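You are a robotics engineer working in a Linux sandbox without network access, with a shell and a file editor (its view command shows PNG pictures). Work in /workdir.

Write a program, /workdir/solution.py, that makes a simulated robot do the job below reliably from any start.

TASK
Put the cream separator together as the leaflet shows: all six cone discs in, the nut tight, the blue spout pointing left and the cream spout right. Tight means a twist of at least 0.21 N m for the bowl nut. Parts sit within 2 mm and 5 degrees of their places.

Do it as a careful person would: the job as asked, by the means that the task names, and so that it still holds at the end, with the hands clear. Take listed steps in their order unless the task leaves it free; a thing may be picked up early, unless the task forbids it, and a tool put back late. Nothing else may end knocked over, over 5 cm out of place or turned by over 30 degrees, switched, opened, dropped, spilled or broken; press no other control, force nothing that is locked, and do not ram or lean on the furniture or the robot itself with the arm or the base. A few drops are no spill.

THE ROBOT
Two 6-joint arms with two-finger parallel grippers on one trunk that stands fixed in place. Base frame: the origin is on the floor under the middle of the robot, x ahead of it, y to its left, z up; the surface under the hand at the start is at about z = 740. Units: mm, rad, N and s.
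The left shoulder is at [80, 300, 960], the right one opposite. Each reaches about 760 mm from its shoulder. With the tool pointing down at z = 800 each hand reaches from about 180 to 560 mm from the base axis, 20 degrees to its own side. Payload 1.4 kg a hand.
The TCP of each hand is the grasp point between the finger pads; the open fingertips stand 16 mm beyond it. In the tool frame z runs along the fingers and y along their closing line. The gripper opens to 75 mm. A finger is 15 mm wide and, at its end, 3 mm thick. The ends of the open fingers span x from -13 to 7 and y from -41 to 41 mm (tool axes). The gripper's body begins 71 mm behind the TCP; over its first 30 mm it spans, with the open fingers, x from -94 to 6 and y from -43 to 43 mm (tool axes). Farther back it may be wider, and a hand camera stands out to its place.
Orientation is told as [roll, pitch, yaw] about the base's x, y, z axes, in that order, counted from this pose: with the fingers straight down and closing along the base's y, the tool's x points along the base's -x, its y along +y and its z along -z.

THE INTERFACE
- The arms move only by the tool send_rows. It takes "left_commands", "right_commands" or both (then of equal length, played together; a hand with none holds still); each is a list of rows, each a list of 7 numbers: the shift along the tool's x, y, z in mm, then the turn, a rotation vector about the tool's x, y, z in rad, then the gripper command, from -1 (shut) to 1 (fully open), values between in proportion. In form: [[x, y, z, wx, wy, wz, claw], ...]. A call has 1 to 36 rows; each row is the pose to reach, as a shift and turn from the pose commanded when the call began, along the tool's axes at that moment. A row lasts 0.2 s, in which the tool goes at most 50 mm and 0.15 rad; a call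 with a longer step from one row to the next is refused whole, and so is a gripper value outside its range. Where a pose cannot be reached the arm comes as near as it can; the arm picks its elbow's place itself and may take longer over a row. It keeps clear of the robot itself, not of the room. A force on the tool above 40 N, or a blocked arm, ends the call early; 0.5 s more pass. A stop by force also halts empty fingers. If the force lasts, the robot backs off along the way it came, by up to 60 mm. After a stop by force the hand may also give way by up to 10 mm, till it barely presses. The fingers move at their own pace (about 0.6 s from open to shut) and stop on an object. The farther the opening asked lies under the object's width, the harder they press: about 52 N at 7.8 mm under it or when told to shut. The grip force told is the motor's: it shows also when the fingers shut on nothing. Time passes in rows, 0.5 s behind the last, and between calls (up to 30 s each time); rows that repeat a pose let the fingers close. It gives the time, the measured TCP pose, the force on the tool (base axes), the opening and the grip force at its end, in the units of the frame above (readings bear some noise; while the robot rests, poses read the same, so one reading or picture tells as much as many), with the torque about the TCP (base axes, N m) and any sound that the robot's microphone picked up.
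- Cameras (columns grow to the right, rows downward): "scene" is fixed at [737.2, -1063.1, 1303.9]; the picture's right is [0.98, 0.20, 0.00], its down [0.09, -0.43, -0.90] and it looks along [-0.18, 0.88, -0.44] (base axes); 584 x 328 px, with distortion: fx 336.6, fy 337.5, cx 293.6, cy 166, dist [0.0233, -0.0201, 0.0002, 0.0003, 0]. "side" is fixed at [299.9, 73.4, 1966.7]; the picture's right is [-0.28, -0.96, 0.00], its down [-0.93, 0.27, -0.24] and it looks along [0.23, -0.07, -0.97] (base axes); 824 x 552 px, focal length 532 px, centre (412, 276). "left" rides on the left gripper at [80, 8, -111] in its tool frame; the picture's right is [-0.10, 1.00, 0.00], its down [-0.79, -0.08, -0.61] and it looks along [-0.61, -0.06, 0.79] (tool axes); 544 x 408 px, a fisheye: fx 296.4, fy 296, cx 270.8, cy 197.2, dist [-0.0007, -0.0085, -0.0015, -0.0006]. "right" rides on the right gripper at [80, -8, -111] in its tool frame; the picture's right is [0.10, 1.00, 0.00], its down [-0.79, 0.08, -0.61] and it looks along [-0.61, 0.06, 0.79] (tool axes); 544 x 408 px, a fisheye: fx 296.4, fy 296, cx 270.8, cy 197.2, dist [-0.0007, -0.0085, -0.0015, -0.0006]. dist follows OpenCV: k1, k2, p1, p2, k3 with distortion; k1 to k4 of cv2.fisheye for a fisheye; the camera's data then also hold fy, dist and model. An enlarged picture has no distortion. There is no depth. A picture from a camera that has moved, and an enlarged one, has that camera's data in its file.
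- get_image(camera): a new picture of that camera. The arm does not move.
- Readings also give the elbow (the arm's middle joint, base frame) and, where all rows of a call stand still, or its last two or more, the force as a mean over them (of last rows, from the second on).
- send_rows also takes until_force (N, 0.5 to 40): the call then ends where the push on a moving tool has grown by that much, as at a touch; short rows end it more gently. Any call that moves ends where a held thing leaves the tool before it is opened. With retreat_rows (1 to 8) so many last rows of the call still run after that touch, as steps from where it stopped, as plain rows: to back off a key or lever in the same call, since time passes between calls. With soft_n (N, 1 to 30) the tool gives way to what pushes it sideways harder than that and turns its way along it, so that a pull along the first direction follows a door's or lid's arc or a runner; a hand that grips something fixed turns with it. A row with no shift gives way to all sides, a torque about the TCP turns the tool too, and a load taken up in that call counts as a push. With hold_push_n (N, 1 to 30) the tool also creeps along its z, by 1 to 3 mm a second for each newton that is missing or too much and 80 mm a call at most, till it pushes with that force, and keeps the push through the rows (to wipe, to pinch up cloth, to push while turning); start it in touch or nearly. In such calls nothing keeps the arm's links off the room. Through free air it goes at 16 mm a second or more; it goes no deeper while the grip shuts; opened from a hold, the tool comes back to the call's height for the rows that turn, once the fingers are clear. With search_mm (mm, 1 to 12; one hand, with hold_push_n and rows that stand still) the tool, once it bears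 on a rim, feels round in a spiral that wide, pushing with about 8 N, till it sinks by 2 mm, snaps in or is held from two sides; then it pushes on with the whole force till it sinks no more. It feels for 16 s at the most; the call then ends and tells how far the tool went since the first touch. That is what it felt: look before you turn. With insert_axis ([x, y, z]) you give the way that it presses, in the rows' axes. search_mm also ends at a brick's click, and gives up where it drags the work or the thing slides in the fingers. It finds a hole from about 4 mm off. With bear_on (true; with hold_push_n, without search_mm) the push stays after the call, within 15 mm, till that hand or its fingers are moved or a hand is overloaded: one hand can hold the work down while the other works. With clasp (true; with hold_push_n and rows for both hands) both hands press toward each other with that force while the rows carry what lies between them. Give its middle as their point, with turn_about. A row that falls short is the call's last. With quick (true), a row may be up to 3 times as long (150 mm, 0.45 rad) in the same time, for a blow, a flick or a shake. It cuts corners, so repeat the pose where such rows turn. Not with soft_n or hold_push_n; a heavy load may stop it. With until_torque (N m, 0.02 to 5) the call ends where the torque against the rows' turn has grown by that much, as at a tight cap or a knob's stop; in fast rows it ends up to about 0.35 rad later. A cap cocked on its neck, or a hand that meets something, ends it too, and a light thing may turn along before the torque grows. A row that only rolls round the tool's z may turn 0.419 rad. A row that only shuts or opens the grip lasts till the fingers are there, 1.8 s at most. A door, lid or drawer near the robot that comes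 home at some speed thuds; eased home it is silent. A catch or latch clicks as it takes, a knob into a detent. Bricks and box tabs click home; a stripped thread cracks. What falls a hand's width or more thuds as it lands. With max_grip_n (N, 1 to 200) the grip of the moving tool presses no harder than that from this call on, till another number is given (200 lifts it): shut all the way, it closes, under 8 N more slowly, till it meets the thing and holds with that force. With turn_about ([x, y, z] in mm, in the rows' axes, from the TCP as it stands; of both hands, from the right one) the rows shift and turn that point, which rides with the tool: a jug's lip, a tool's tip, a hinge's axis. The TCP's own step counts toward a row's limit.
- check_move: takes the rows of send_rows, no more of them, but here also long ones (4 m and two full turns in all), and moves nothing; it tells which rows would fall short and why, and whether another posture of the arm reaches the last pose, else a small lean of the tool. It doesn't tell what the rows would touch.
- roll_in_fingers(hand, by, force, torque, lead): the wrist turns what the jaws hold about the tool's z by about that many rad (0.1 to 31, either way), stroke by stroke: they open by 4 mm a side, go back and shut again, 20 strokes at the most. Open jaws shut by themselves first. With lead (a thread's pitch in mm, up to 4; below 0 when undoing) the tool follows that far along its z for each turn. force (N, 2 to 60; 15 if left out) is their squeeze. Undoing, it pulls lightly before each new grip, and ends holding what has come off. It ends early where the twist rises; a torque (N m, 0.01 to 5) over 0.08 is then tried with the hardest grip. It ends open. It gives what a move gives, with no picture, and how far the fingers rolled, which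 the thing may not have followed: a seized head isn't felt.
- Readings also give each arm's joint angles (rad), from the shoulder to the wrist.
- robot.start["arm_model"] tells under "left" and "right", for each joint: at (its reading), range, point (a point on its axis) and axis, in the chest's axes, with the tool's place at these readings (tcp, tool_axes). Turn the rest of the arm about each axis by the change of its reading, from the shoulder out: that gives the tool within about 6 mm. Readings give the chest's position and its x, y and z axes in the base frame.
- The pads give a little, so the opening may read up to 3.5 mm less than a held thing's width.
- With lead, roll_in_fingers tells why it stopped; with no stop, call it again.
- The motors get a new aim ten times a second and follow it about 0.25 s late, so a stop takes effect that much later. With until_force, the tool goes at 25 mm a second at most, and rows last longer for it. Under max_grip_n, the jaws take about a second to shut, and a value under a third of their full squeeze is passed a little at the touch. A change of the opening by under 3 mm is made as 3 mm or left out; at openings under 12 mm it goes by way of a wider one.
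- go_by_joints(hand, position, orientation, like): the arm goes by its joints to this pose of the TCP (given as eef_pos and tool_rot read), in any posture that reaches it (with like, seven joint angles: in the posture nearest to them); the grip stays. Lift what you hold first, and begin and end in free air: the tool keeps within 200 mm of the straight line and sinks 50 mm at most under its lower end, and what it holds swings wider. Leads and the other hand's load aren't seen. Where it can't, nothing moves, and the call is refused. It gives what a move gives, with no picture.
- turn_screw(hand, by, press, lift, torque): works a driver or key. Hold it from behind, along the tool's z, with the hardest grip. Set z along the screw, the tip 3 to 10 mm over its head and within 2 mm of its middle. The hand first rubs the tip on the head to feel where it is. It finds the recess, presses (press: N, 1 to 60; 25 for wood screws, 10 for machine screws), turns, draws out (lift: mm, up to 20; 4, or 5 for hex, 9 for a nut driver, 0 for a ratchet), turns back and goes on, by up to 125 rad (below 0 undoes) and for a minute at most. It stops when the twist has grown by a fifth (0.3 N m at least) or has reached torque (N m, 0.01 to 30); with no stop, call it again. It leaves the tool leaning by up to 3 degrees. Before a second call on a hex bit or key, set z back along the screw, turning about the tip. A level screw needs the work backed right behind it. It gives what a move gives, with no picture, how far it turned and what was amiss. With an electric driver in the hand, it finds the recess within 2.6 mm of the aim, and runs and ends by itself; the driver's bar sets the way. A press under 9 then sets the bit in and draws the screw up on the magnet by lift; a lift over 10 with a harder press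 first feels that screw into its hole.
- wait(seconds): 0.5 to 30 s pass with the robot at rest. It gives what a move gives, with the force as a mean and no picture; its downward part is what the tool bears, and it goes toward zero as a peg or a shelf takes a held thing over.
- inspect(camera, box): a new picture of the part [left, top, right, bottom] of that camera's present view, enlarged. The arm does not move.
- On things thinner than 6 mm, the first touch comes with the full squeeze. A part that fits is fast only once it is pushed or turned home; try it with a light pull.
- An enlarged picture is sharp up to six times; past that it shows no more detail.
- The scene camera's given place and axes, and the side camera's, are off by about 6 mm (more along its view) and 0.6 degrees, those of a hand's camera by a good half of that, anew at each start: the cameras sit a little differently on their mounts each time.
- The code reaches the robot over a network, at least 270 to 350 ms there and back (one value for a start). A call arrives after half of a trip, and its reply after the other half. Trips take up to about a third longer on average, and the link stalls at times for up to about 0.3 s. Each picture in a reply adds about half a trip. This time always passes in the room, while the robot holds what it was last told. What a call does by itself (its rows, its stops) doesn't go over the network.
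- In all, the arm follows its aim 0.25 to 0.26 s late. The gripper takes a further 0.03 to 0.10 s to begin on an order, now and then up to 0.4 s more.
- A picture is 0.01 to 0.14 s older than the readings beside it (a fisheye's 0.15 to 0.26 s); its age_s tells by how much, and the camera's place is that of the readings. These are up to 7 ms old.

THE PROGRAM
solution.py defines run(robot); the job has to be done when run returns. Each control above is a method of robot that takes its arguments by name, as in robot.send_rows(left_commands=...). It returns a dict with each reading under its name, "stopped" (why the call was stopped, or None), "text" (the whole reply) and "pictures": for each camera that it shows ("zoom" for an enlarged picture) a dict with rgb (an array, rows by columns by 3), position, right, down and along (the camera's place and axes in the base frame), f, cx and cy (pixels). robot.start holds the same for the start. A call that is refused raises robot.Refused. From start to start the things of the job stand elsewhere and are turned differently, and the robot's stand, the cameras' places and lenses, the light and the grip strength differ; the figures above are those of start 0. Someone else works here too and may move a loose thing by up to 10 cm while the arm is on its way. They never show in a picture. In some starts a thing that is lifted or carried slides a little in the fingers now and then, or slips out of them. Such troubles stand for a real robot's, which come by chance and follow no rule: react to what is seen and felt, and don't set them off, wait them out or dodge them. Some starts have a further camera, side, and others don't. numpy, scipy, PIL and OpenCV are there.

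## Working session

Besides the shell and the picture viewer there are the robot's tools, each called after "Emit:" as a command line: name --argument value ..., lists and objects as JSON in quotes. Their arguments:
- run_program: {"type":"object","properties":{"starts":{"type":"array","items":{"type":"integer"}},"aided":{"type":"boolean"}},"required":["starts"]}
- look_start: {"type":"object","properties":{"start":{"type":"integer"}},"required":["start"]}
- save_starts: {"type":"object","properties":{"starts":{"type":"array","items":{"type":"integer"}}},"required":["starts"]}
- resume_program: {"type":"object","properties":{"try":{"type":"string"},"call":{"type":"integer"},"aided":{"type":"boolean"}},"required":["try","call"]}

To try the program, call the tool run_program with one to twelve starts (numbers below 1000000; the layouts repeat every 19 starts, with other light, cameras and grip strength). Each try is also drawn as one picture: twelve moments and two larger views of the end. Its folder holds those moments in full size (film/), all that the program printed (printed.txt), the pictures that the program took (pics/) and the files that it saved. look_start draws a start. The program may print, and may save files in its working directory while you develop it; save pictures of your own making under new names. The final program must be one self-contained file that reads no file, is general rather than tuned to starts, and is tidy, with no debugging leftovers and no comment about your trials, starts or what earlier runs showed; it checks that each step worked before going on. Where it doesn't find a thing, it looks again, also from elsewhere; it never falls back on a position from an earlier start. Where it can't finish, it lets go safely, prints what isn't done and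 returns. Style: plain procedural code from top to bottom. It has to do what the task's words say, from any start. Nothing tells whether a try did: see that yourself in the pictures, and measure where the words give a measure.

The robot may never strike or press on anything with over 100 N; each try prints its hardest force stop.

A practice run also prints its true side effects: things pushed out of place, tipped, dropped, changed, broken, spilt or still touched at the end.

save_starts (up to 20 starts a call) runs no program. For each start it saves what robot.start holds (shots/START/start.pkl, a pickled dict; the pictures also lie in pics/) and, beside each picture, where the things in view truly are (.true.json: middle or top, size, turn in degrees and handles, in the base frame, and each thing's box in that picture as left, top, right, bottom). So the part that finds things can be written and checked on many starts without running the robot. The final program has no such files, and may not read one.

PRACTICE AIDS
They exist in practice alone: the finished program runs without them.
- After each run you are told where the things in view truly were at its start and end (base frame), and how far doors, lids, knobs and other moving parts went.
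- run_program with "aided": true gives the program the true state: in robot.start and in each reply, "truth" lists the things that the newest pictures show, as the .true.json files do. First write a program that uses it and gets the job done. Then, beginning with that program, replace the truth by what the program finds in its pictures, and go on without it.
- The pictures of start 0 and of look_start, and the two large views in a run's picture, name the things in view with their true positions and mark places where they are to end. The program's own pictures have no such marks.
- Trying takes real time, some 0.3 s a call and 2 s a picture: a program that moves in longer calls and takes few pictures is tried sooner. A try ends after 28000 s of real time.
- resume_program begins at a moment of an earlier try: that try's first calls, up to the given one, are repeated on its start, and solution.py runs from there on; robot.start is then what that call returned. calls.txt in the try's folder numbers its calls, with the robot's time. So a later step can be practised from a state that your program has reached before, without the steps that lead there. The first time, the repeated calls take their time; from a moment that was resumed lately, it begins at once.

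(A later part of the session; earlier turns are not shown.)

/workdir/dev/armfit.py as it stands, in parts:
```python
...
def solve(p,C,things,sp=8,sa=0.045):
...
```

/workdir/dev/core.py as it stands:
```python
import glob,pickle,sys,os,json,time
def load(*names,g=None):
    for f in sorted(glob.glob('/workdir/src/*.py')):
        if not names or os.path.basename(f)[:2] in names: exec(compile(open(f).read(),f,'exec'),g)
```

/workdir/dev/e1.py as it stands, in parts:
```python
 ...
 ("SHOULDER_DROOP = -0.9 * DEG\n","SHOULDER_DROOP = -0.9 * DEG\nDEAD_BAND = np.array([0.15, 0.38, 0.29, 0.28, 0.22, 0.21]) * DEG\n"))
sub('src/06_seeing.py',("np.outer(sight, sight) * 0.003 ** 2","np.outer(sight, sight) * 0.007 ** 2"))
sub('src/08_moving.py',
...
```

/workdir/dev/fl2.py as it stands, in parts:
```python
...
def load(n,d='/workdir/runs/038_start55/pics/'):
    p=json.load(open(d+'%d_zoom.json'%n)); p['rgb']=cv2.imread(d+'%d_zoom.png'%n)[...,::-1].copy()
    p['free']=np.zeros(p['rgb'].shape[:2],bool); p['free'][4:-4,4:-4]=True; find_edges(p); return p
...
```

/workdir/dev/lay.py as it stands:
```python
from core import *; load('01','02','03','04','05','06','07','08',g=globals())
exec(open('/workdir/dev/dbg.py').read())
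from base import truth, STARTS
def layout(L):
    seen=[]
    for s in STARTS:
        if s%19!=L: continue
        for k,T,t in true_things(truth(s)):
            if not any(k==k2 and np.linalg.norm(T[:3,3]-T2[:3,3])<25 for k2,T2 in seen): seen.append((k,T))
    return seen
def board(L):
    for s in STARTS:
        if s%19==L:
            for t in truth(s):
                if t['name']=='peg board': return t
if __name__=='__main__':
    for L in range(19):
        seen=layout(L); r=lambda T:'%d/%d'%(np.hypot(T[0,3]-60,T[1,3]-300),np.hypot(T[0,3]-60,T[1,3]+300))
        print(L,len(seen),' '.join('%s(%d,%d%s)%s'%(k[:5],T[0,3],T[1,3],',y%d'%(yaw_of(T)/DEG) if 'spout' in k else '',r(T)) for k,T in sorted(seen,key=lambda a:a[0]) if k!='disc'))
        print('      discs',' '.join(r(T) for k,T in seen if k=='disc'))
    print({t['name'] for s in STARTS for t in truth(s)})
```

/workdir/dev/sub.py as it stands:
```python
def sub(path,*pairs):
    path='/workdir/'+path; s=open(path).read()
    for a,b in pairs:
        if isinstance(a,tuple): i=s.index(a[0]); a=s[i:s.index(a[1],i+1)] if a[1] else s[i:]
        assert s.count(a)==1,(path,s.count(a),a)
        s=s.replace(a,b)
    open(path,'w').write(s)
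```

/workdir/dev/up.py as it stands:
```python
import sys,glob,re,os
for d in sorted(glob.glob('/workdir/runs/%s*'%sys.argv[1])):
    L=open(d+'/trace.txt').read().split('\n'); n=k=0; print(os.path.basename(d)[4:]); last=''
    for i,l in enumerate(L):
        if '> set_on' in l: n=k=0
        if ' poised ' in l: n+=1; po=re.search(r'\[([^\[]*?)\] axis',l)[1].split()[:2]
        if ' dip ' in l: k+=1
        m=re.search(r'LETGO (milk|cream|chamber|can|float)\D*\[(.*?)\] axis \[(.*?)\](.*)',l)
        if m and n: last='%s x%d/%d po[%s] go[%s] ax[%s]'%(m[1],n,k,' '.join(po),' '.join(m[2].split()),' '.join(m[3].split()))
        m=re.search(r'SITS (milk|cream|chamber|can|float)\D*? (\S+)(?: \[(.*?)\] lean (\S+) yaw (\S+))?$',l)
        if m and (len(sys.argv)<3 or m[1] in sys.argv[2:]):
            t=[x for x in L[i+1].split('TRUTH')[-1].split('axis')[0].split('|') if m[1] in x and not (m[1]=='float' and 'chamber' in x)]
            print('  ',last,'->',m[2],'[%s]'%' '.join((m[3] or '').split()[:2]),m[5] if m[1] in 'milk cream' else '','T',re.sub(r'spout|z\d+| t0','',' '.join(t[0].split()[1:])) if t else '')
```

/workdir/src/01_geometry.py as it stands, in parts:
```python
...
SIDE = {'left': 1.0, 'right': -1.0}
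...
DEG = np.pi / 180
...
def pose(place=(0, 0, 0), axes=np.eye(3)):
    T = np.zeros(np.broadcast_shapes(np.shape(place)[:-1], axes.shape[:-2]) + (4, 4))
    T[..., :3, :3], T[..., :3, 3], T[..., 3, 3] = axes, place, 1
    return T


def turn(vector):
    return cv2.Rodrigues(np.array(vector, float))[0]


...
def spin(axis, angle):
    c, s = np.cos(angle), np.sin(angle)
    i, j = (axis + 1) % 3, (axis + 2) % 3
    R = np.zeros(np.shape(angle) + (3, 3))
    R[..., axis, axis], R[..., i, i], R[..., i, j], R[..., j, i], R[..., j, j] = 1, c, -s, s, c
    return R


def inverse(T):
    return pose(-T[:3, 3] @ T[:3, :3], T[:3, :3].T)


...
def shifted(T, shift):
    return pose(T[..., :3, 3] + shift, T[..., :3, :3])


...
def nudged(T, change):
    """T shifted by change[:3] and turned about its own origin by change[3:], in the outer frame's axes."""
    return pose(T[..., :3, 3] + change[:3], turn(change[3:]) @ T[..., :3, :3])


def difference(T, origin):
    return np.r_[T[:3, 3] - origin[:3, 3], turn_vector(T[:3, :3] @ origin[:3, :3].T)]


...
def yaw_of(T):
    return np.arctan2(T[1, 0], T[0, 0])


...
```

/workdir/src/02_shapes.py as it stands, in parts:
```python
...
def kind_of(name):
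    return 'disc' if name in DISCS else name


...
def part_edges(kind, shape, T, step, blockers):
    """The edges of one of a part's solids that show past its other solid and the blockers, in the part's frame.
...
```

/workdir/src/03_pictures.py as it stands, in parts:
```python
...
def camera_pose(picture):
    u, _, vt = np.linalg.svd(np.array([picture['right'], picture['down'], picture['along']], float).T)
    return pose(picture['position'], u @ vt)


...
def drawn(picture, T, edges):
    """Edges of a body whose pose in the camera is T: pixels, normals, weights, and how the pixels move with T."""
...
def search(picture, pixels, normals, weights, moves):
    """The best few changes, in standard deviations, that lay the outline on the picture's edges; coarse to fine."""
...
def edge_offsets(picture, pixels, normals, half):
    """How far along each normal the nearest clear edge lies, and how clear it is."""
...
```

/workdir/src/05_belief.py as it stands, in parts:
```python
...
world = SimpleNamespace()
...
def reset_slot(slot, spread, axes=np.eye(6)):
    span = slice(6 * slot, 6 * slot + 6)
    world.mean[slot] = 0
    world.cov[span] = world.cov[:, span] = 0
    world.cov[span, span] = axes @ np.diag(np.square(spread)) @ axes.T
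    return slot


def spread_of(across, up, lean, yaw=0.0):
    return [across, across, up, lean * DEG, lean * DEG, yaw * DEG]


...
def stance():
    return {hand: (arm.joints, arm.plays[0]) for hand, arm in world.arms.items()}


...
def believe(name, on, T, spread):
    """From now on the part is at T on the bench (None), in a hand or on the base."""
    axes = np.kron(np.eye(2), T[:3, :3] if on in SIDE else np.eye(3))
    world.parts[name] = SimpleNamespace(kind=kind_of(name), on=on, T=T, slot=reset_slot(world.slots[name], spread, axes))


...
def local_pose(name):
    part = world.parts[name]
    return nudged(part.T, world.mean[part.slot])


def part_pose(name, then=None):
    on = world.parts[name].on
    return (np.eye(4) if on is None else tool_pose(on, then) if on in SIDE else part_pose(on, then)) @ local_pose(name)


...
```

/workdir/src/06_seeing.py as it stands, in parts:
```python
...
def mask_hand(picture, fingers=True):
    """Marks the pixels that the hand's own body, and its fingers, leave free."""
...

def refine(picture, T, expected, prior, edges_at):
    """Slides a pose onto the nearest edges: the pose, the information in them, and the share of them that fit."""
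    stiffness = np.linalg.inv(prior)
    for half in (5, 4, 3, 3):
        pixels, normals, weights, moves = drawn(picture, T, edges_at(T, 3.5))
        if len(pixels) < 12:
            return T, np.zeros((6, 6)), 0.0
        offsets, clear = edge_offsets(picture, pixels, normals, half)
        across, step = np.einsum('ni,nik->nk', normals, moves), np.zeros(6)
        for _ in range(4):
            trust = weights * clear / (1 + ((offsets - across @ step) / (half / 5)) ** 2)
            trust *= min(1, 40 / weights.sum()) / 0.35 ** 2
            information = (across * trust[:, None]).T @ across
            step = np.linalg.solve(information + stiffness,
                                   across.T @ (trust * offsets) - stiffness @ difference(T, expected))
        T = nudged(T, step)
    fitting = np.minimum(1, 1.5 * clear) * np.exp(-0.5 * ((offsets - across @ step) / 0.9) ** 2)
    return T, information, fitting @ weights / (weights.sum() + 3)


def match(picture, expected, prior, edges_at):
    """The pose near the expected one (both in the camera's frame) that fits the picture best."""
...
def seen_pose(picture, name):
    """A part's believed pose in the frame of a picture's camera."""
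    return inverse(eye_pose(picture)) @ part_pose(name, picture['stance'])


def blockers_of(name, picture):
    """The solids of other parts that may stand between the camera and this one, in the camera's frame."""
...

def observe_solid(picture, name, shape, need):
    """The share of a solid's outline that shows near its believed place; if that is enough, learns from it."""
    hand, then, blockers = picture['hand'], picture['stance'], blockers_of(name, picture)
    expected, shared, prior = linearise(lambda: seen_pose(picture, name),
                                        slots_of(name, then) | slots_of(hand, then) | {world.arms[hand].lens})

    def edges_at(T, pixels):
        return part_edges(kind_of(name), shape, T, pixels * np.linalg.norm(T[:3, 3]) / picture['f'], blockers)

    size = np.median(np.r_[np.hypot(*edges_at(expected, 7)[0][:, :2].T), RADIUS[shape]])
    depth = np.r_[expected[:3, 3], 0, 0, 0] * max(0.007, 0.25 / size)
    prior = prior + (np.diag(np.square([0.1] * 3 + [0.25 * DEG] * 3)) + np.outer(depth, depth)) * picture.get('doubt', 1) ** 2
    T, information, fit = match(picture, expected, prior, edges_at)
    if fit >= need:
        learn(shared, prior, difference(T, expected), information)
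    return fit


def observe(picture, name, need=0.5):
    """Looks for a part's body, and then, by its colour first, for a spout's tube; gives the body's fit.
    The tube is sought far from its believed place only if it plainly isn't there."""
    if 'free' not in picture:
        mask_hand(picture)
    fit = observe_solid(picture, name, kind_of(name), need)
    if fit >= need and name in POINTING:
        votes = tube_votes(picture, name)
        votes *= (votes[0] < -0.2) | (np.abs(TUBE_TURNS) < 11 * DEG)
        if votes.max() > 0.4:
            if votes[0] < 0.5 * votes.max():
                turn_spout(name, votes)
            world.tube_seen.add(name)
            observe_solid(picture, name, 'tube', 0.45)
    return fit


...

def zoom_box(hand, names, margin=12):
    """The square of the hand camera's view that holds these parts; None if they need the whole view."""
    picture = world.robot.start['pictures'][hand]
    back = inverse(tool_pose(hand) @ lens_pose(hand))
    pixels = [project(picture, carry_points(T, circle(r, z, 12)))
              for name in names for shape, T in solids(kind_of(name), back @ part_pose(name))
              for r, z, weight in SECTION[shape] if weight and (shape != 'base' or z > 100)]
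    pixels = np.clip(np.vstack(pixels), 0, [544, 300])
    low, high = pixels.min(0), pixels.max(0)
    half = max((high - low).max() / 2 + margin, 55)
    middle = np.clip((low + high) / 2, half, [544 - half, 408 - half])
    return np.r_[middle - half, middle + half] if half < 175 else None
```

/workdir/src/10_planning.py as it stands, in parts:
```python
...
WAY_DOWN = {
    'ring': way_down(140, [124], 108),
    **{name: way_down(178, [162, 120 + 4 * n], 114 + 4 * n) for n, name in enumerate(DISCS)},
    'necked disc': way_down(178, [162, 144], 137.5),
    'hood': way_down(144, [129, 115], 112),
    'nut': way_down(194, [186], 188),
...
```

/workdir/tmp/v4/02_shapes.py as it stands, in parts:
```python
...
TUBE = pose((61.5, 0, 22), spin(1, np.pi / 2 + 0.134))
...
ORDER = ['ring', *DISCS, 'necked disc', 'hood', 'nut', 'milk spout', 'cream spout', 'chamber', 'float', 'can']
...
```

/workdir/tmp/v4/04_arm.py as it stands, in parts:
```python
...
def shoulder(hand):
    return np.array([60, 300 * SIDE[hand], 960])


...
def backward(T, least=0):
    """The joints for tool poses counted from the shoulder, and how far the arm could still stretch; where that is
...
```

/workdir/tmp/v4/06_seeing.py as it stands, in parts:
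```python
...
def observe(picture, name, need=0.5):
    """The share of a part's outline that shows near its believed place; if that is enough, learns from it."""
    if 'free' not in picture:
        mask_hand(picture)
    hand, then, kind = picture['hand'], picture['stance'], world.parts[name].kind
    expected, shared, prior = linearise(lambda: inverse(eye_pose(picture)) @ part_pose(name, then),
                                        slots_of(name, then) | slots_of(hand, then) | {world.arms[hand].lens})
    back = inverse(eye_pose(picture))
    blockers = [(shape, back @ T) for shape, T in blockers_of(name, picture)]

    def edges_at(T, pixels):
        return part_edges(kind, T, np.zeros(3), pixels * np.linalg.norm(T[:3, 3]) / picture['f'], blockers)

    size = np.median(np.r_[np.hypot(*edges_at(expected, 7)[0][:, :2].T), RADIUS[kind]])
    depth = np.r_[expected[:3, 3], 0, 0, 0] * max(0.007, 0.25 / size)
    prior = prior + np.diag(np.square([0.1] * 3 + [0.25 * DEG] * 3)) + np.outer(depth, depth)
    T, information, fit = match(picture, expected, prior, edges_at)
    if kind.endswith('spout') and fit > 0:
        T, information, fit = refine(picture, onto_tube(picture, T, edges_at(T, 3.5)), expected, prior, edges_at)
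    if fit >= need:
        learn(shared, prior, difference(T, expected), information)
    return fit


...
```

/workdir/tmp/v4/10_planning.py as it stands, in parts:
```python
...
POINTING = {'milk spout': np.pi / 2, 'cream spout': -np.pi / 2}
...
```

```bash
cd /workdir && python dev/up.py 046 float chamber | cut -c1-170; sed -n 1,12p dev/tub2.py | cut -c1-200; cat dev/y1.py | head -40
```

```text
start100
   chamber x1/5 po[0.6 -0.1] go[1. -0.3 173.6] ax[-0.3 -0.3] -> 0.65 [1.2 -0.5]  T [596. 0.] 
   float x1/12 po[0.5 0.6] go[-1. 0.4 198.5] ax[-0.3 -0.5] -> 1.87 [-3.2 -1.9]  T [592. -2.] 
   float x1/9 po[0.3 -0.3] go[1. -0.3 199.2] ax[-0.2 0.2] -> 0.65 [1.2 0.5]  T [597. 0.] 
start102
   chamber x2/2 po[-0.4 -0.5] go[0.2 -0.1 173.4] ax[-0.6 -0.6] -> 0.09 [0.2 -0.1]  T [646. -50.] 
   float x3/24 po[-1.3 0.1] go[-0.5 0. 197.2] ax[-0.6 -0.2] -> 1.61 [3.2 0.6]  T [649. -50.] 
start105
   chamber x2/6 po[1.7 -1.] go[1.1 -1.5 174.] ax[-0.1 -0.2] -> 0.67 [0.8 -1.1]  T [647. 50.] 
start108
   chamber x3/25 po[0.4 0.4] go[0.7 0.3 172.5] ax[-0.2 -0.1] -> 0.87 [1.5 -0.9]  T [647. 50.] 
   chamber x1/10 po[-0.3 0.4] go[0.3 0.1 173.1] ax[-0.5 0.1] -> 0.04 [0.1 -0.]  T [646. 50.] 
   float x1/9 po[-0. 0.2] go[1.4 -0.5 199.4] ax[-0.6 0.3] -> 0.87 [1.7 0.3]  T [647. 49.] 
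   float x1/10 po[-0.5 -0.7] go[-1. -0.6 198.8] ax[-1.5 0.9] -> 0.95 [-1.9 0.3]  T [643. 50.] 
   float x1/5 po[-0.6 -0.] go[-1.2 0.2 199.] ax[-0.9 0.3] -> 0.67 [-1.3 0.2]  T [643. 50.] 
start110
   chamber x1/8 po[-0.7 1.] go[-1.2 1. 172.2] ax[-0.2 -0.] -> 0.99 [-1.5 1.3]  T [644. -50.] 
   chamber x1/3 po[0.1 0.3] go[1.2 0.7 172.7] ax[-0.6 -0.3] -> 0.60 [0.5 1.1]  T [647. -50.] 
   float x1/6 po[0.3 0.2] go[1. 0.4 199.5] ax[-0.4 -0.1] -> 1.03 [2.1 -0.2]  T [647. -51.] 
   float x1/12 po[-0.1 1.1] go[1.1 2.1 199.5] ax[-0.6 -0.3] -> 1.05 [1.4 1.5]  T [647. -49.] 
   float x1/8 po[0.4 -0.] go[1.7 0.9 199.2] ax[-0.6 -0.3] -> 1.30 [2.6 -0.]  T [647. -50.] 
   float x1/6 po[-0.5 0.] go[0.5 1.1 199.3] ax[-0.3 -0.1] -> 2.69 [4.9 2.3]  T [650. -47.] 
   float x1/12 po[-0.7 2.7] go[-0.5 2.1 198.1] ax[-0.3 -0.2] -> 3.35 [-0.2 -6.7]  T [643. -56.] 
   float x1/12 po[2.9 1.5] go[4.1 2.9 200.] ax[0.2 -1.6] -> 2.75 [-2.7 -4.8]  T [641. -54.] 
start94
   chamber x3/16 po[1.3 0.] go[-0.6 -0.5 172.6] ax[0.2 0.2] -> 0.28 [-0.4 -0.4]  T [ 596. -100.] 
   float x1/12 po[0.9 1.8] go[1.9 1.2 199.5] ax[-0.8 -0.3] -> 3.85 [-7.3 -2.6]  T [ 589. -102.] 
   float x1/1 po[-0.7 -0.4] go[-0.2 -0.7 199.] ax[0.1 -0.1] -> 0.53 [0.4 -1.]  T [ 596. -100.] 
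start96
   chamber x2/12 po[1.7 0.8] go[1.8 1.1 172.7] ax[-0.3 -0.1] -> 0.88 [1.4 1.]  T [ 647. -150.] 
   chamber x5/41 po[-0.5 0.4] go[0.3 0.4 172.8] ax[-0.5 -0.] -> 0.21 [0.4 0.2]  T [ 645. -150.] 
   float x5/60 po[0.3 1.] go[1.3 1.6 200.2] ax[-5.6 4.2] -> 3.13 [-1.6 -6.]  T [ 643. -156.] 
   float x1/6 po[-0.3 0.4] go[0.3 0.9 200.5] ax[-0.8 -0.4] -> 0.63 [0.8 1.]  T [ 647. -149.] 
start98
   chamber x3/12 po[1.1 -1.8] go[0.3 -0.8 176.8] ax[0.1 -0.] -> inf [0.6 -0.9]  T [597. 0.] 
   chamber x3/26 po[1.9 -0.8] go[2.4 -0.5 172.5] ax[-0.4 0.1] -> 0.98 [1.9 0.4]  T [597. 1.] 
   chamber x4/21 po[1.7 0.9] go[-0.6 -0. 172.9] ax[0. -0.2] -> 0.29 [-0.5 0.3]  T [595. 0.] 
   float x1/8 po[0.6 0.3] go[0.1 0.1 199.3] ax[-0.2 -0.1] -> 0.17 [0.2 -0.3]  T [596. 0.] 
from core import *; load(g=globals())
exec(open('/workdir/dev/dbg.py').read())
from lay import layout
np.set_printoptions(precision=2)
def samples(picture,name,yaws):
    back=inverse(eye_pose(picture)); T=back@part_pose(name,picture['stance']); eye=inverse(T)[:3,3]
    line=carry_points(pose(axes=spin(2,yaws))@TUBE,np.linspace([0,0,10],[0,0,68],12)).reshape(-1,3)
    clear=~hidden(2*line-eye,eye,SECTION[name]); pts=carry_points(T,line)
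    for shape,place in blockers_of(name,picture):
        local=inverse(back@place); clear&=~hidden(carry_points(local,pts),local[:3,3],SECTION[shape])
    x,y=pixels_of(picture,pts).T; clear&=picture['free'][y,x]
    L=np.log(cv2.blur(picture['rgb'],(3,3))+3.); L=np.stack([L[...,1],L[...,0]-L[...,1],L[...,2]-L[...,1]],-1)
def run(robot):
    start_belief(robot); hand='right'; arm=world.arms[hand]; anchor(hand)
    move(hand,pose([560,-170,1060],tool_axes(60*DEG,15*DEG)))
    q0=backward(shifted(arm.aim,-shoulder(hand)))[0]; rows=[]
    for d in list(np.arange(0,0.9,0.04))+list(np.arange(0.9,-0.9,-0.04))+list(np.arange(-0.9,0.9,0.04)):
        T=shifted(forward(q0+d*DEG),shoulder(hand)); r=send(hand,[T]*2)
        rows.append(np.r_[d,(arm.joints-q0)/DEG,(np.array(r['right_joint angles'])[:7])/DEG])
    np.save('ramp.npy',rows)
```

```bash
cd /workdir && grep -h TRUTH runs/04[346]*/trace.txt | grep -oE "(nut|hood|necked disc|milk spout) \[[^]]*\]" | sed -E 's/\[ */[/; s/ +/ /g' | awk -F'[][]' '{split($2,a," "); x=a[1]; x=(x>620)?x-645:x-595; y=a[2]; y=y-50*int((y+1025)/50)+1000; n[$1]++; sx[$1]+=x; sy[$1]+=y; qx[$1]+=x*x} END{for(k in n) print k,n[k],sx[k]/n[k],sy[k]/n[k],sqrt(qx[k]/n[k])}'; python - <<'E'
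import json
for t in json.load(open('/workdir/shots/0/pics/000_side.true.json')): 
    if 'separ' in t['name'] or 'base' in t['name']: print(t)
E
```

```text
milk spout  177 0.138418 -0.0525424 0.928792
hood  221 0.108597 0.153846 0.645205
nut  199 0 0 0
necked disc  243 -0.0452675 0 0.231296Traceback (most recent call last):
  File "<stdin>", line 3, in <module>
TypeError: string indices must be integers, not 'str'
```

```bash
cd /workdir && cp -r src tmp/v5 && cat > /tmp/e.py <<'E'
from sub import sub
sub('src/06_seeing.py',
('''def refine(picture, T, expected, prior, edges_at):
''','''def robust_step(slopes, offsets, weights, half, stiffness, strayed):
    """The change that best explains the edges' offsets, stray ones aside, and the information in them."""
    step = np.zeros(len(stiffness))
    for _ in range(4):
        trust = weights / (1 + ((offsets - slopes @ step) / (half / 5)) ** 2) / 0.35 ** 2
        information = (slopes * trust[:, None]).T @ slopes
        step = np.linalg.solve(information + stiffness, slopes.T @ (trust * offsets) - stiffness @ strayed)
    return step, information


def refine(picture, T, expected, prior, edges_at):
'''),
('''        across, step = np.einsum('ni,nik->nk', normals, moves), np.zeros(6)
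        for _ in range(4):
            trust = weights * clear / (1 + ((offsets - across @ step) / (half / 5)) ** 2)
            trust *= min(1, 40 / weights.sum()) / 0.35 ** 2
            information = (across * trust[:, None]).T @ across
            step = np.linalg.solve(information + stiffness,
                                   across.T @ (trust * offsets) - stiffness @ difference(T, expected))
''','''        across, trust = np.einsum('ni,nik->nk', normals, moves), weights * clear * min(1, 40 / weights.sum())
        step, information = robust_step(across, offsets, trust, half, stiffness, difference(T, expected))
'''),
('''    prior = prior + (np.diag(np.square([0.1] * 3 + [0.25 * DEG] * 3)) + np.outer(depth, depth)) * picture.get('doubt', 1) ** 2
''','''    prior = prior + np.diag(np.square([0.1] * 3 + [0.25 * DEG] * 3)) + np.outer(depth, depth)
'''),
('''    The tube is sought far from its believed place only if it plainly isn't there."""
    if 'free' not in picture:
        mask_hand(picture)
    fit = observe_solid(picture, name, kind_of(name), need)
    if fit >= need and name in POINTING:
''','''    The tube is sought far from its believed place only if it plainly isn't there."""
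    if 'free' not in picture:
        mask_hand(picture)
    fit = observe_solid(picture, name, kind_of(name), need)
    if fit >= need and name in POINTING and tells_turn(seen_pose(picture, name)):
'''),
('''def observe_solid(picture, name, shape, need):
''','''def tells_turn(T):
    """Whether the tube of a spout, at T in the camera's frame, is seen from far enough above to tell its turn."""
    tube = T @ TUBE
    across = np.cross(tube[:3, 2], tube[:3, 3])
    return abs(T[:3, 1] @ across) > 0.35 * np.linalg.norm(across)


def observe_solid(picture, name, shape, need):
'''),
('''def zoom_box(hand, names, margin=12):
''','''def offsets_in(picture, names):
    """How far off the first one's axis the other parts sit, by one fit of them all, level at their seats."""
    places = np.array([part_pose(name)[:2, 3] for name in names])
    places -= places[0]
    rests = [pose([0, 0, 0 if name == 'base' else WAY_DOWN[name].seat], spin(2, yaw_of(part_pose(name)))) for name in names]
    frame, blockers = seen_pose(picture, names[0]) @ inverse(rests[0]), [blockers_of(name, picture) for name in names]
    stiffness = np.diag(np.array([5] * 3 + [DEG] * 3 + [3] * places[1:].size) ** -2)
    for half in (5, 4, 3, 3):
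        rows = []
        for k, name in enumerate(names):
            T = frame @ shifted(rests[k], [*places[k], 0])
            pixels, normals, weights, moves = drawn(picture, T, part_edges(name, name, T, 2, blockers[k]))
            if len(pixels):
                offsets, clear = edge_offsets(picture, pixels, normals, half)
                shift, swing = np.split(np.einsum('ni,nik->nk', normals, moves), 2, 1)
                own = np.kron(np.eye(len(names))[k, 1:], shift @ frame[:3, :2])
                rows.append(np.c_[offsets, 0.4 * weights * clear, shift, swing + np.cross(T[:3, 3] - frame[:3, 3], shift), own])
        rows = np.vstack(rows)
        step = robust_step(rows[:, 2:], *rows.T[:2], half, stiffness, np.r_[np.zeros(6), places[1:].ravel()])[0]
        frame, places[1:] = nudged(frame, step[:6]), places[1:] + step[6:].reshape(-1, 2)
    return places[1:]


def zoom_box(hand, names, margin=12):
'''))
E
cd dev && PYTHONPATH=. python /tmp/e.py && cat > st5.py <<'E'
exec(open('tub3.py').read().split("def spout_views")[0])
RES={}; what=sys.argv[1]
for d in sorted(glob.glob('/workdir/runs/%s_start*'%(sys.argv[2] if len(sys.argv)>2 else '04[346]'))):
    if not os.path.exists(d+'/calls.txt'): continue
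    L=open(d+'/trace.txt').read().split('\n'); cur=None; free=False; pend=[]
    calls=[int(l.split()[0]) for l in open(d+'/calls.txt') if l.split()[-1] in('inspect','get_image')]
    files=sorted([f for f in glob.glob(d+'/pics/*.json') if not os.path.basename(f).startswith('000')],key=lambda f:int(os.path.basename(f).split('_')[0]))
    if len(calls)!=len(files): print('skip',d); continue
    F=dict(zip(calls,files)); run=int(d.split('start')[-1]); axis=np.array({1:(650,-150),3:(600,0),5:(600,0),7:(650,-50),12:(650,-50),15:(650,-50),10:(650,50),13:(650,50),16:(650,-100),17:(600,-200)}.get(run%19,(600,-100)))-[5,0]
    for l in L:
        m=re.match(r'\[(\d+)\] CHECKPOINT',l)
        if m: cur=d+'/world_%03d.pkl'%int(m[1])
        if re.search('LETGO',l): free=bool(re.search('LETGO (%s)'%('float' if what=='float' else 'chamber|can'),l)); pend=[]
        m=re.match(r'\[(\d+)\]\s+see#(\d+) (\w) (\w) %s fit (\S+) OK'%('chamber' if what=='float' else 'base'),l)
        if m and free and int(m[1]) in F: pend.append((m[3],m[4],F[int(m[1])],int(m[2])))
        if 'TRUTH' in l and free and pend and ' axis' in l:
            free=False; tr={}
            for t in l.split('TRUTH')[1].split(' axis')[0].split('|'):
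                q=re.match(r'\s*([a-z ]+) \[(.*?)\] z(\d+) t(\d+)(?: y(\S+))?',t)
                if q and q[1] in ORDER[10:]: tr[q[1]]=np.r_[np.array(q[2].split(),float)-axis,float(q[3])-740,float(q[4]),float(q[5] or 0)]
            names=['chamber','float'] if what=='float' else ['base',*ORDER[10:13]]
            if any(v[3]>0 or abs(v[2]-WAY_DOWN[k].seat)>1 for k,v in tr.items()) or set(names)-{'base',*tr}: continue
            for h,z,f,i in pend:
                w=pickle.load(open(cur,'rb')); st=w.pop('_start'); w['tube_seen']=set(); vars(world).update(w)
                for k in list(world.parts):
                    if k!='base': del world.parts[k]
                for k,v in tr.items(): believe(k,'base',pose([0,0,WAY_DOWN[k].seat],spin(2,v[4]*DEG)),spread_of(2,.3,.2,1))
                h={'l':'left','r':'right'}[h]; p=dict(st['pictures'][h]) if z=='w' else {}; p.update(json.load(open(f))); p['rgb']=cv2.imread(f[:-4]+'png')[...,::-1].copy()
                a=world.arms[h]; a.read=shifted(camera_pose(p),a.bias)@inverse(a.mount); a.joints=backward(shifted(a.read,-shoulder(h)))[0]
                reset_slot(a.plays[0],spread_of(1.5,1.5,.3,.3)); p=mask_hand(dict(p,hand=h,stance=stance(),opening=75))
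                fits=[observe(p,k,0.42) for k in names]
                if min(fits)<0.42: print('no',d[-8:],i,np.array(fits)); continue
                eye=inverse(seen_pose(p,'base'))[:3,3]; u=-eye[:2]/np.linalg.norm(eye[:2]); v=np.array([-u[1],u[0]])*SIDE[h]
                if what=='float' and np.linalg.norm(eye[:2])>330: continue
                off=offsets_in(p,names); ref=tr[names[0]][:2] if what=='float' else 0; refk=local_pose(names[0])[:2,3] if what=='float' else 0
                for k,o in zip(names[1:],off):
                    e=o-tr[k][:2]+ref; ek=local_pose(k)[:2,3]-refk-tr[k][:2]+ref; RES.setdefault((k,'can' in tr),[]).append([e@v,e@u,ek@v,ek@u])
                    if what=='float' and len(sys.argv)>3: print(d[-8:],i,h,o,tr[k][:2]-ref,np.array(fits))
for k,e in RES.items(): print(k,len(e),'mean',np.mean(e,0),'sd',np.std(e,0),'max',np.abs(e).max(0))
E
(python st5.py stack > /tmp/o1.txt 2>&1 &) ; python st5.py float '04[346]' v; sleep 20; cat /tmp/o1.txt
```

```text
_start60 390 right [0.28 1.23] [0. 1.] [0.89 0.76]
no _start60 392 [0.82 0.  ]
_start60 394 left [0.27 0.98] [0. 1.] [0.9  0.85]
_start63 346 right [0.92 1.06] [1. 1.] [0.95 0.79]
no _start63 348 [0.76 0.  ]
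_start63 350 left [0.68 0.87] [1. 1.] [0.89 0.8 ]
_start64 640 right [0.04 1.17] [0. 1.] [0.93 0.86]
no _start64 642 [0.8 0. ]
_start64 644 left [-0.1   0.97] [0. 1.] [0.94 0.81]
_start65 392 right [ 0.2  -0.52] [0. 0.] [0.87 0.8 ]
no _start65 394 [0.76 0.  ]
_start65 396 left [-0.05 -0.74] [0. 0.] [0.92 0.81]
_start73 372 right [-0.82 -0.5 ] [-1. -1.] [0.92 0.85]
no _start73 374 [0.86 0.  ]
_start73 376 left [-0.54 -0.88] [-1. -1.] [0.91 0.74]
_start75 441 right [-0.44 -0.23] [ 0. -1.] [0.95 0.8 ]
no _start75 443 [0.85 0.  ]
_start75 445 left [-0.27 -0.46] [ 0. -1.] [0.91 0.85]
_start61 397 right [0.61 0.59] [1. 1.] [0.89 0.83]
no _start61 399 [0.81 0.  ]
_start61 401 left [0.75 0.29] [1. 1.] [0.9  0.82]
_start68 569 right [0.55 0.49] [0. 0.] [0.93 0.82]
no _start68 571 [0.8 0. ]
_start68 573 left [0.55 0.41] [0. 0.] [0.92 0.79]
_start70 388 left [-2.71  2.49] [-3.  3.] [0.92 0.86]
no _start70 390 [0.82 0.  ]
_start70 392 right [-2.37  2.77] [-3.  3.] [0.92 0.81]
_start70 426 left [ 0.65 -0.81] [ 1. -1.] [0.89 0.79]
no _start70 428 [0.81 0.  ]
_start70 430 right [ 0.98 -0.6 ] [ 1. -1.] [0.93 0.8 ]
_start70 463 left [-0.69 -1.98] [ 0. -2.] [0.91 0.81]
no _start70 465 [0.8 0. ]
_start70 467 right [-0.45 -1.78] [ 0. -2.] [0.92 0.8 ]
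_start70 496 left [-0.43 -0.66] [ 0. -1.] [0.92 0.78]
no _start70 498 [0.79 0.  ]
_start70 500 right [-0.16 -0.46] [ 0. -1.] [0.92 0.79]
_start70 529 left [ 1.35 -0.47] [ 2. -1.] [0.91 0.77]
no _start70 531 [0.82 0.  ]
_start70 533 right [ 1.62 -0.27] [ 2. -1.] [0.92 0.77]
_start71 463 right [-0.17 -0.07] [ 0. -1.] [0.87 0.69]
no _start71 465 [0.84 0.  ]
_start71 467 left [-0.17 -0.32] [ 0. -1.] [0.92 0.72]
_start72 541 right [-1.49  0.25] [-2.  0.] [0.87 0.72]
no _start72 543 [0.88 0.  ]
_start72 545 left [-1.32 -0.21] [-2.  0.] [0.88 0.78]
_start77 380 right [0.91 0.4 ] [1. 1.] [0.92 0.73]
no _start77 382 [0.78 0.  ]
_start77 408 right [-0.89  0.53] [0. 1.] [0.92 0.75]
no _start77 410 [0.77 0.  ]
_start83 734 right [-1.12 -0.71] [-1.  0.] [0.93 0.81]
no _start83 736 [0.81 0.  ]
_start83 738 left [-1.03 -0.85] [-1.  0.] [0.95 0.85]
_start85 471 right [ 0.68 -0.34] [ 1. -1.] [0.94 0.79]
no _start85 473 [0.88 0.  ]
_start85 475 left [ 0.7  -0.48] [ 1. -1.] [0.95 0.78]
start100 546 right [-1.29 -0.55] [-1.  0.] [0.95 0.8 ]
no start100 548 [0.79 0.  ]
start100 550 left [-1.17 -0.77] [-1.  0.] [0.91 0.87]
start100 602 left [2.97 0.9 ] [3. 1.] [0.91 0.82]
no start100 604 [0.82 0.  ]
start100 606 right [2.94 1.14] [3. 1.] [0.91 0.79]
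start102 614 right [ 2.06 -0.2 ] [2. 0.] [0.86 0.84]
no start102 616 [0.84 0.  ]
start102 618 left [ 2.   -0.59] [2. 0.] [0.9  0.74]
start108 493 left [ 0.98 -0.69] [ 1. -1.] [0.91 0.72]
no start108 495 [0.8 0. ]
start108 497 right [ 1.18 -0.32] [ 1. -1.] [0.89 0.78]
start108 542 left [-1.84 -0.6 ] [-2.  0.] [0.92 0.85]
no start108 544 [0.79 0.  ]
start108 546 right [-1.54 -0.44] [-2.  0.] [0.91 0.8 ]
start108 584 left [-0.82 -0.6 ] [ 0. -1.] [0.91 0.79]
no start108 586 [0.76 0.  ]
start108 588 right [-0.61 -0.38] [ 0. -1.] [0.89 0.82]
start110 715 right [ 0.12 -0.32] [ 0. -1.] [0.93 0.74]
no start110 717 [0.83 0.  ]
start110 719 left [ 0.15 -0.8 ] [ 0. -1.] [0.9  0.77]
start110 777 right [0.39 1.46] [1. 1.] [0.92 0.77]
no start110 779 [0.83 0.  ]
start110 781 left [0.66 1.21] [1. 1.] [0.91 0.8 ]
start110 830 right [0.62 1.09] [1. 0.] [0.93 0.76]
no start110 832 [0.79 0.  ]
start110 834 left [0.78 0.7 ] [1. 0.] [0.91 0.78]
start110 877 right [2.38 2.2 ] [2. 3.] [0.82 0.75]
no start110 879 [0.82 0.  ]
start110 881 left [2.42 1.97] [2. 3.] [0.85 0.84]
start110 924 right [-1.05 -3.25] [-1. -3.] [0.93 0.83]
no start110 926 [0.82 0.  ]
start110 928 left [-0.77 -3.37] [-1. -3.] [0.9  0.78]
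start110 971 right [-1.8  -2.18] [-2. -2.] [0.92 0.8 ]
no start110 973 [0.83 0.  ]
start110 975 left [-1.83 -2.31] [-2. -2.] [0.9  0.78]
_start94 500 right [-3.66 -1.1 ] [-4. -1.] [0.95 0.83]
no _start94 502 [0.77 0.  ]
_start94 504 left [-3.39 -1.18] [-4. -1.] [0.86 0.72]
_start94 531 right [3.14 0.99] [3. 1.] [0.94 0.82]
no _start94 533 [0.81 0.  ]
_start94 535 left [3.41 0.74] [3. 1.] [0.88 0.75]
_start96 746 right [-1.36 -3.31] [-1. -3.] [0.91 0.78]
no _start96 748 [0.79 0.  ]
_start96 783 right [2.3 2.8] [2. 2.] [0.83 0.84]
no _start96 785 [0.84 0.  ]
_start98 806 right [ 0.27 -0.14] [1. 0.] [0.89 0.79]
no _start98 808 [0.83 0.  ]
_start98 810 left [ 0.28 -0.3 ] [1. 0.] [0.94 0.81]
('float', False) 68 mean [-0.11  0.   -0.13  1.27] sd [0.46 0.42 0.48 0.7 ] max [1.14 0.99 1.18 2.77]
('milk spout', False) 30 mean [-0.03  0.02 -0.37  0.65] sd [0.32 0.37 0.58 0.72] max [0.81 0.85 2.28 3.56]
('cream spout', False) 30 mean [-0.2   0.22 -0.53  0.89] sd [0.47 0.3  0.73 0.79] max [1.23 1.13 2.28 2.86]
('chamber', False) 30 mean [-0.25  0.65 -0.4   0.81] sd [0.29 0.39 0.29 0.74] max [0.77 1.36 0.86 2.56]
('milk spout', True) 34 mean [-0.05  0.12  0.03  0.19] sd [0.38 0.35 0.53 0.7 ] max [0.88 0.74 1.56 1.62]
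('cream spout', True) 34 mean [-0.27  0.4  -0.31  0.7 ] sd [0.43 0.45 0.58 0.94] max [1.35 1.38 1.4  3.15]
('chamber', True) 34 mean [-0.3   0.89 -0.19  0.73] sd [0.39 0.48 0.42 0.85] max [1.16 1.74 1.35 2.82]
```

```bash
cd /workdir/dev && python st2.py; cat st3.py | cut -c1-260; diff <(sed -n 1,30p ../tmp/v4/02_shapes.py) <(sed -n 1,30p ../src/02_shapes.py)
```

```text
 milk spout 173 lateral -0.12 sd 0.37  along 0.02 sd 0.40
 cream spout 138 lateral -0.23 sd 0.41  along 0.16 sd 0.41
 chamber 100 lateral -0.24 sd 0.35  along 0.42 sd 0.41
 can 34 lateral -0.24 sd 0.43  along -0.25 sd 1.30
exec(open('st2.py').read().split("if __name__")[0])
C=[]
for o in D: joint(o,fix=0.33,collect=C)
keys=[(n,i) for n in ['base',*SEAT] if n!='float' for i in range(len(SECTION[n]))]; K={k:i for i,k in enumerate(keys)}; N=2*len(keys); H=np.zeros((N,N)); g=np.zeros(N); cnt=np.zeros(len(keys)); rs={}
for J,d,t,meta,S in C:
    A=np.zeros((len(d),N))
    for i,(n,r,z,ar,az,side,px) in enumerate(meta):
        s=SECTION[n][:,:2]; a,b=s,np.roll(s,-1,0); u=np.clip(((np.array([r,z])-a)*(b-a)).sum(1)/((b-a)**2).sum(1),0,1); j=np.argmin(np.linalg.norm(a+u[:,None]*(b-a)-[r,z],axis=1))
        for jj,w in ((j,1-u[j]),((j+1)%len(s),u[j])): k=K[n,jj]; A[i,2*k]+=w*ar; A[i,2*k+1]+=w*az; cnt[k]+=w*t[i]
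    W=J*t[:,None]; M=np.linalg.inv(W.T@J+S); X=W.T@A; H+=(A*t[:,None]).T@A-X.T@M@X; g+=A.T@(t*d)
x=np.linalg.solve(H+np.eye(N)*60,g)
for k,(n,i) in enumerate(keys):
    if cnt[k]>400: print(n,SECTION[n][i].tolist(),'dr %.2f dz %.2f  w %.0f'%(x[2*k],x[2*k+1],cnt[k]/100))
pickle.dump((keys,x),open('/workdir/tmp/shapefix.pkl','wb'))
for k,(n,i) in enumerate(keys): SECTION[n][i,:2]+=x[2*k:2*k+2]
score('fixed')
5c5
<     'base': [(0, 0, 0), (72, 0, .6), (72, 8, .6), (50, 16, 0), (43, 35, 0), (42, 94, 0), (61.5, 94, 1), (61.5, 106, 1),
---
>     'base': [(0, 0, 0), (72, 0, .6), (71.8, 7.6, .6), (50, 16, 0), (43, 35, 0), (42, 94, 0), (61.4, 94, 1), (61.5, 106, 1),
15,20c15,20
<     'milk spout': [(48, 0, 0), (57, 0, .5), (57, 6, 0), (61.5, 6, 1), (61.5, 42, 1), (58.45, 42, 1), (58.45, 9, 0),
<                    (50.3, 8.6, .3), (33, 60, 1), (30.85, 60, 1)],
<     'cream spout': [(49, 0, 0), (57, 0, .5), (57, 6, 0), (61.5, 6, 1), (61.5, 42, 1), (58.45, 42, 1), (58.45, 9.5, 0),
<                     (51, 9.5, .3), (21, 42, 1), (18.76, 42, 1)],
<     'chamber': [(0, 0, 0), (56.6, 0, .5), (56.6, 6, 0), (61.5, 6, 1), (61.5, 9, 1), (36, 26, 1), (36, 56, 1),
<                 (33, 56, 1), (33, 26, .5), (0, 26, 0)],
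---
>     'milk spout': [(48, 0, 0), (57, 0, .5), (57, 6, 0), (61.5, 6, 1), (61.5, 42, 1), (58.4, 42.2, 1), (58.4, 9, 0),
>                    (50.3, 8.6, .3), (33, 60, 1), (30.7, 60.1, 1)],
>     'cream spout': [(49, 0, 0), (57, 0, .5), (57, 6, 0), (61.5, 6, 1), (61.45, 42, 1), (58.4, 42.2, 1), (58.4, 9.5, 0),
>                     (51, 9.5, .3), (21.1, 42.3, 1), (18.5, 42, 1)],
>     'chamber': [(0, 0, 0), (56.6, 0, .5), (56.6, 6, 0), (61.5, 6, 1), (61.45, 9, 1), (36.05, 26, 1), (35.95, 56, 1),
>                 (33, 56.1, 1), (33, 26, .5), (0, 26, 0)],
22,23c22,23
<     'can': [(0, 0, 0), (31, 0, .3), (31, 8, 0), (38, 8, .01), (65.25, 24.5, .3), (81.1, 42.4, 1), (86.2, 84, .01),
<             (88, 86, 1), (84.5, 86, 1), (78.5, 43.5, .3), (30, 9, 0), (0, 9, 0)],
---
>     'can': [(0, 0, 0), (31, 0, .3), (31, 8, 0), (38, 8, .01), (66.2, 24.5, .3), (81.7, 42, 1), (87, 84, .01),
>             (88.6, 86, 1), (84.5, 86, 1), (78.5, 43.5, .3), (30, 9, 0), (0, 9, 0)],
```

```bash
cd /workdir/dev && sed -i "s/^RES={}; what=sys.argv\[1\]/RES={}; what=sys.argv[1]; exec(os.environ.get('X',''))/" st5.py && (X="WAY_DOWN['cream spout'].seat=136.15;WAY_DOWN['chamber'].seat=172.3" python st5.py stack > /tmp/o1.txt 2>&1 &) ; X="WAY_DOWN['cream spout'].seat=136.25;WAY_DOWN['chamber'].seat=172.5" python st5.py stack ; sleep 5; cat /tmp/o1.txt
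```

```text
('milk spout', False) 30 mean [-0.21  0.16 -0.43  1.  ] sd [0.74 0.39 0.7  0.96] max [3.76 1.05 2.52 4.52]
('cream spout', False) 30 mean [-0.21 -0.4  -0.61  0.56] sd [0.47 0.29 0.61 0.68] max [1.25 0.9  2.28 1.83]
('chamber', False) 30 mean [-0.25 -1.09 -0.4  -0.09] sd [0.29 0.43 0.29 0.79] max [0.82 1.9  0.88 1.86]
('milk spout', True) 34 mean [-0.08  0.23  0.01  0.51] sd [0.39 0.35 0.51 0.68] max [0.91 0.87 1.49 1.82]
('cream spout', True) 34 mean [-0.27 -0.24 -0.34  0.5 ] sd [0.42 0.44 0.56 0.99] max [1.31 1.04 1.4  3.35]
('chamber', True) 34 mean [-0.28 -0.85 -0.2  -0.15] sd [0.4  0.5  0.43 0.86] max [1.16 1.85 1.35 2.11]
('milk spout', False) 30 mean [-0.19  0.12 -0.44  0.93] sd [0.74 0.41 0.68 1.03] max [3.74 1.21 2.43 4.96]
('cream spout', False) 30 mean [-0.21 -0.15 -0.65  0.67] sd [0.47 0.3  0.7  0.82] max [1.24 0.66 2.29 2.95]
('chamber', False) 30 mean [-0.25 -0.4  -0.42  0.3 ] sd [0.29 0.4  0.32 0.78] max [0.81 1.18 1.22 2.28]
('milk spout', True) 34 mean [-0.06  0.17  0.02  0.38] sd [0.38 0.35 0.53 0.69] max [0.89 0.8  1.58 1.71]
('cream spout', True) 34 mean [-0.27  0.01 -0.3   0.55] sd [0.42 0.43 0.48 0.83] max [1.32 1.04 1.45 2.88]
('chamber', True) 34 mean [-0.29 -0.16 -0.19  0.19] sd [0.39 0.45 0.43 0.84] max [1.18 1.19 1.35 2.46]
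```

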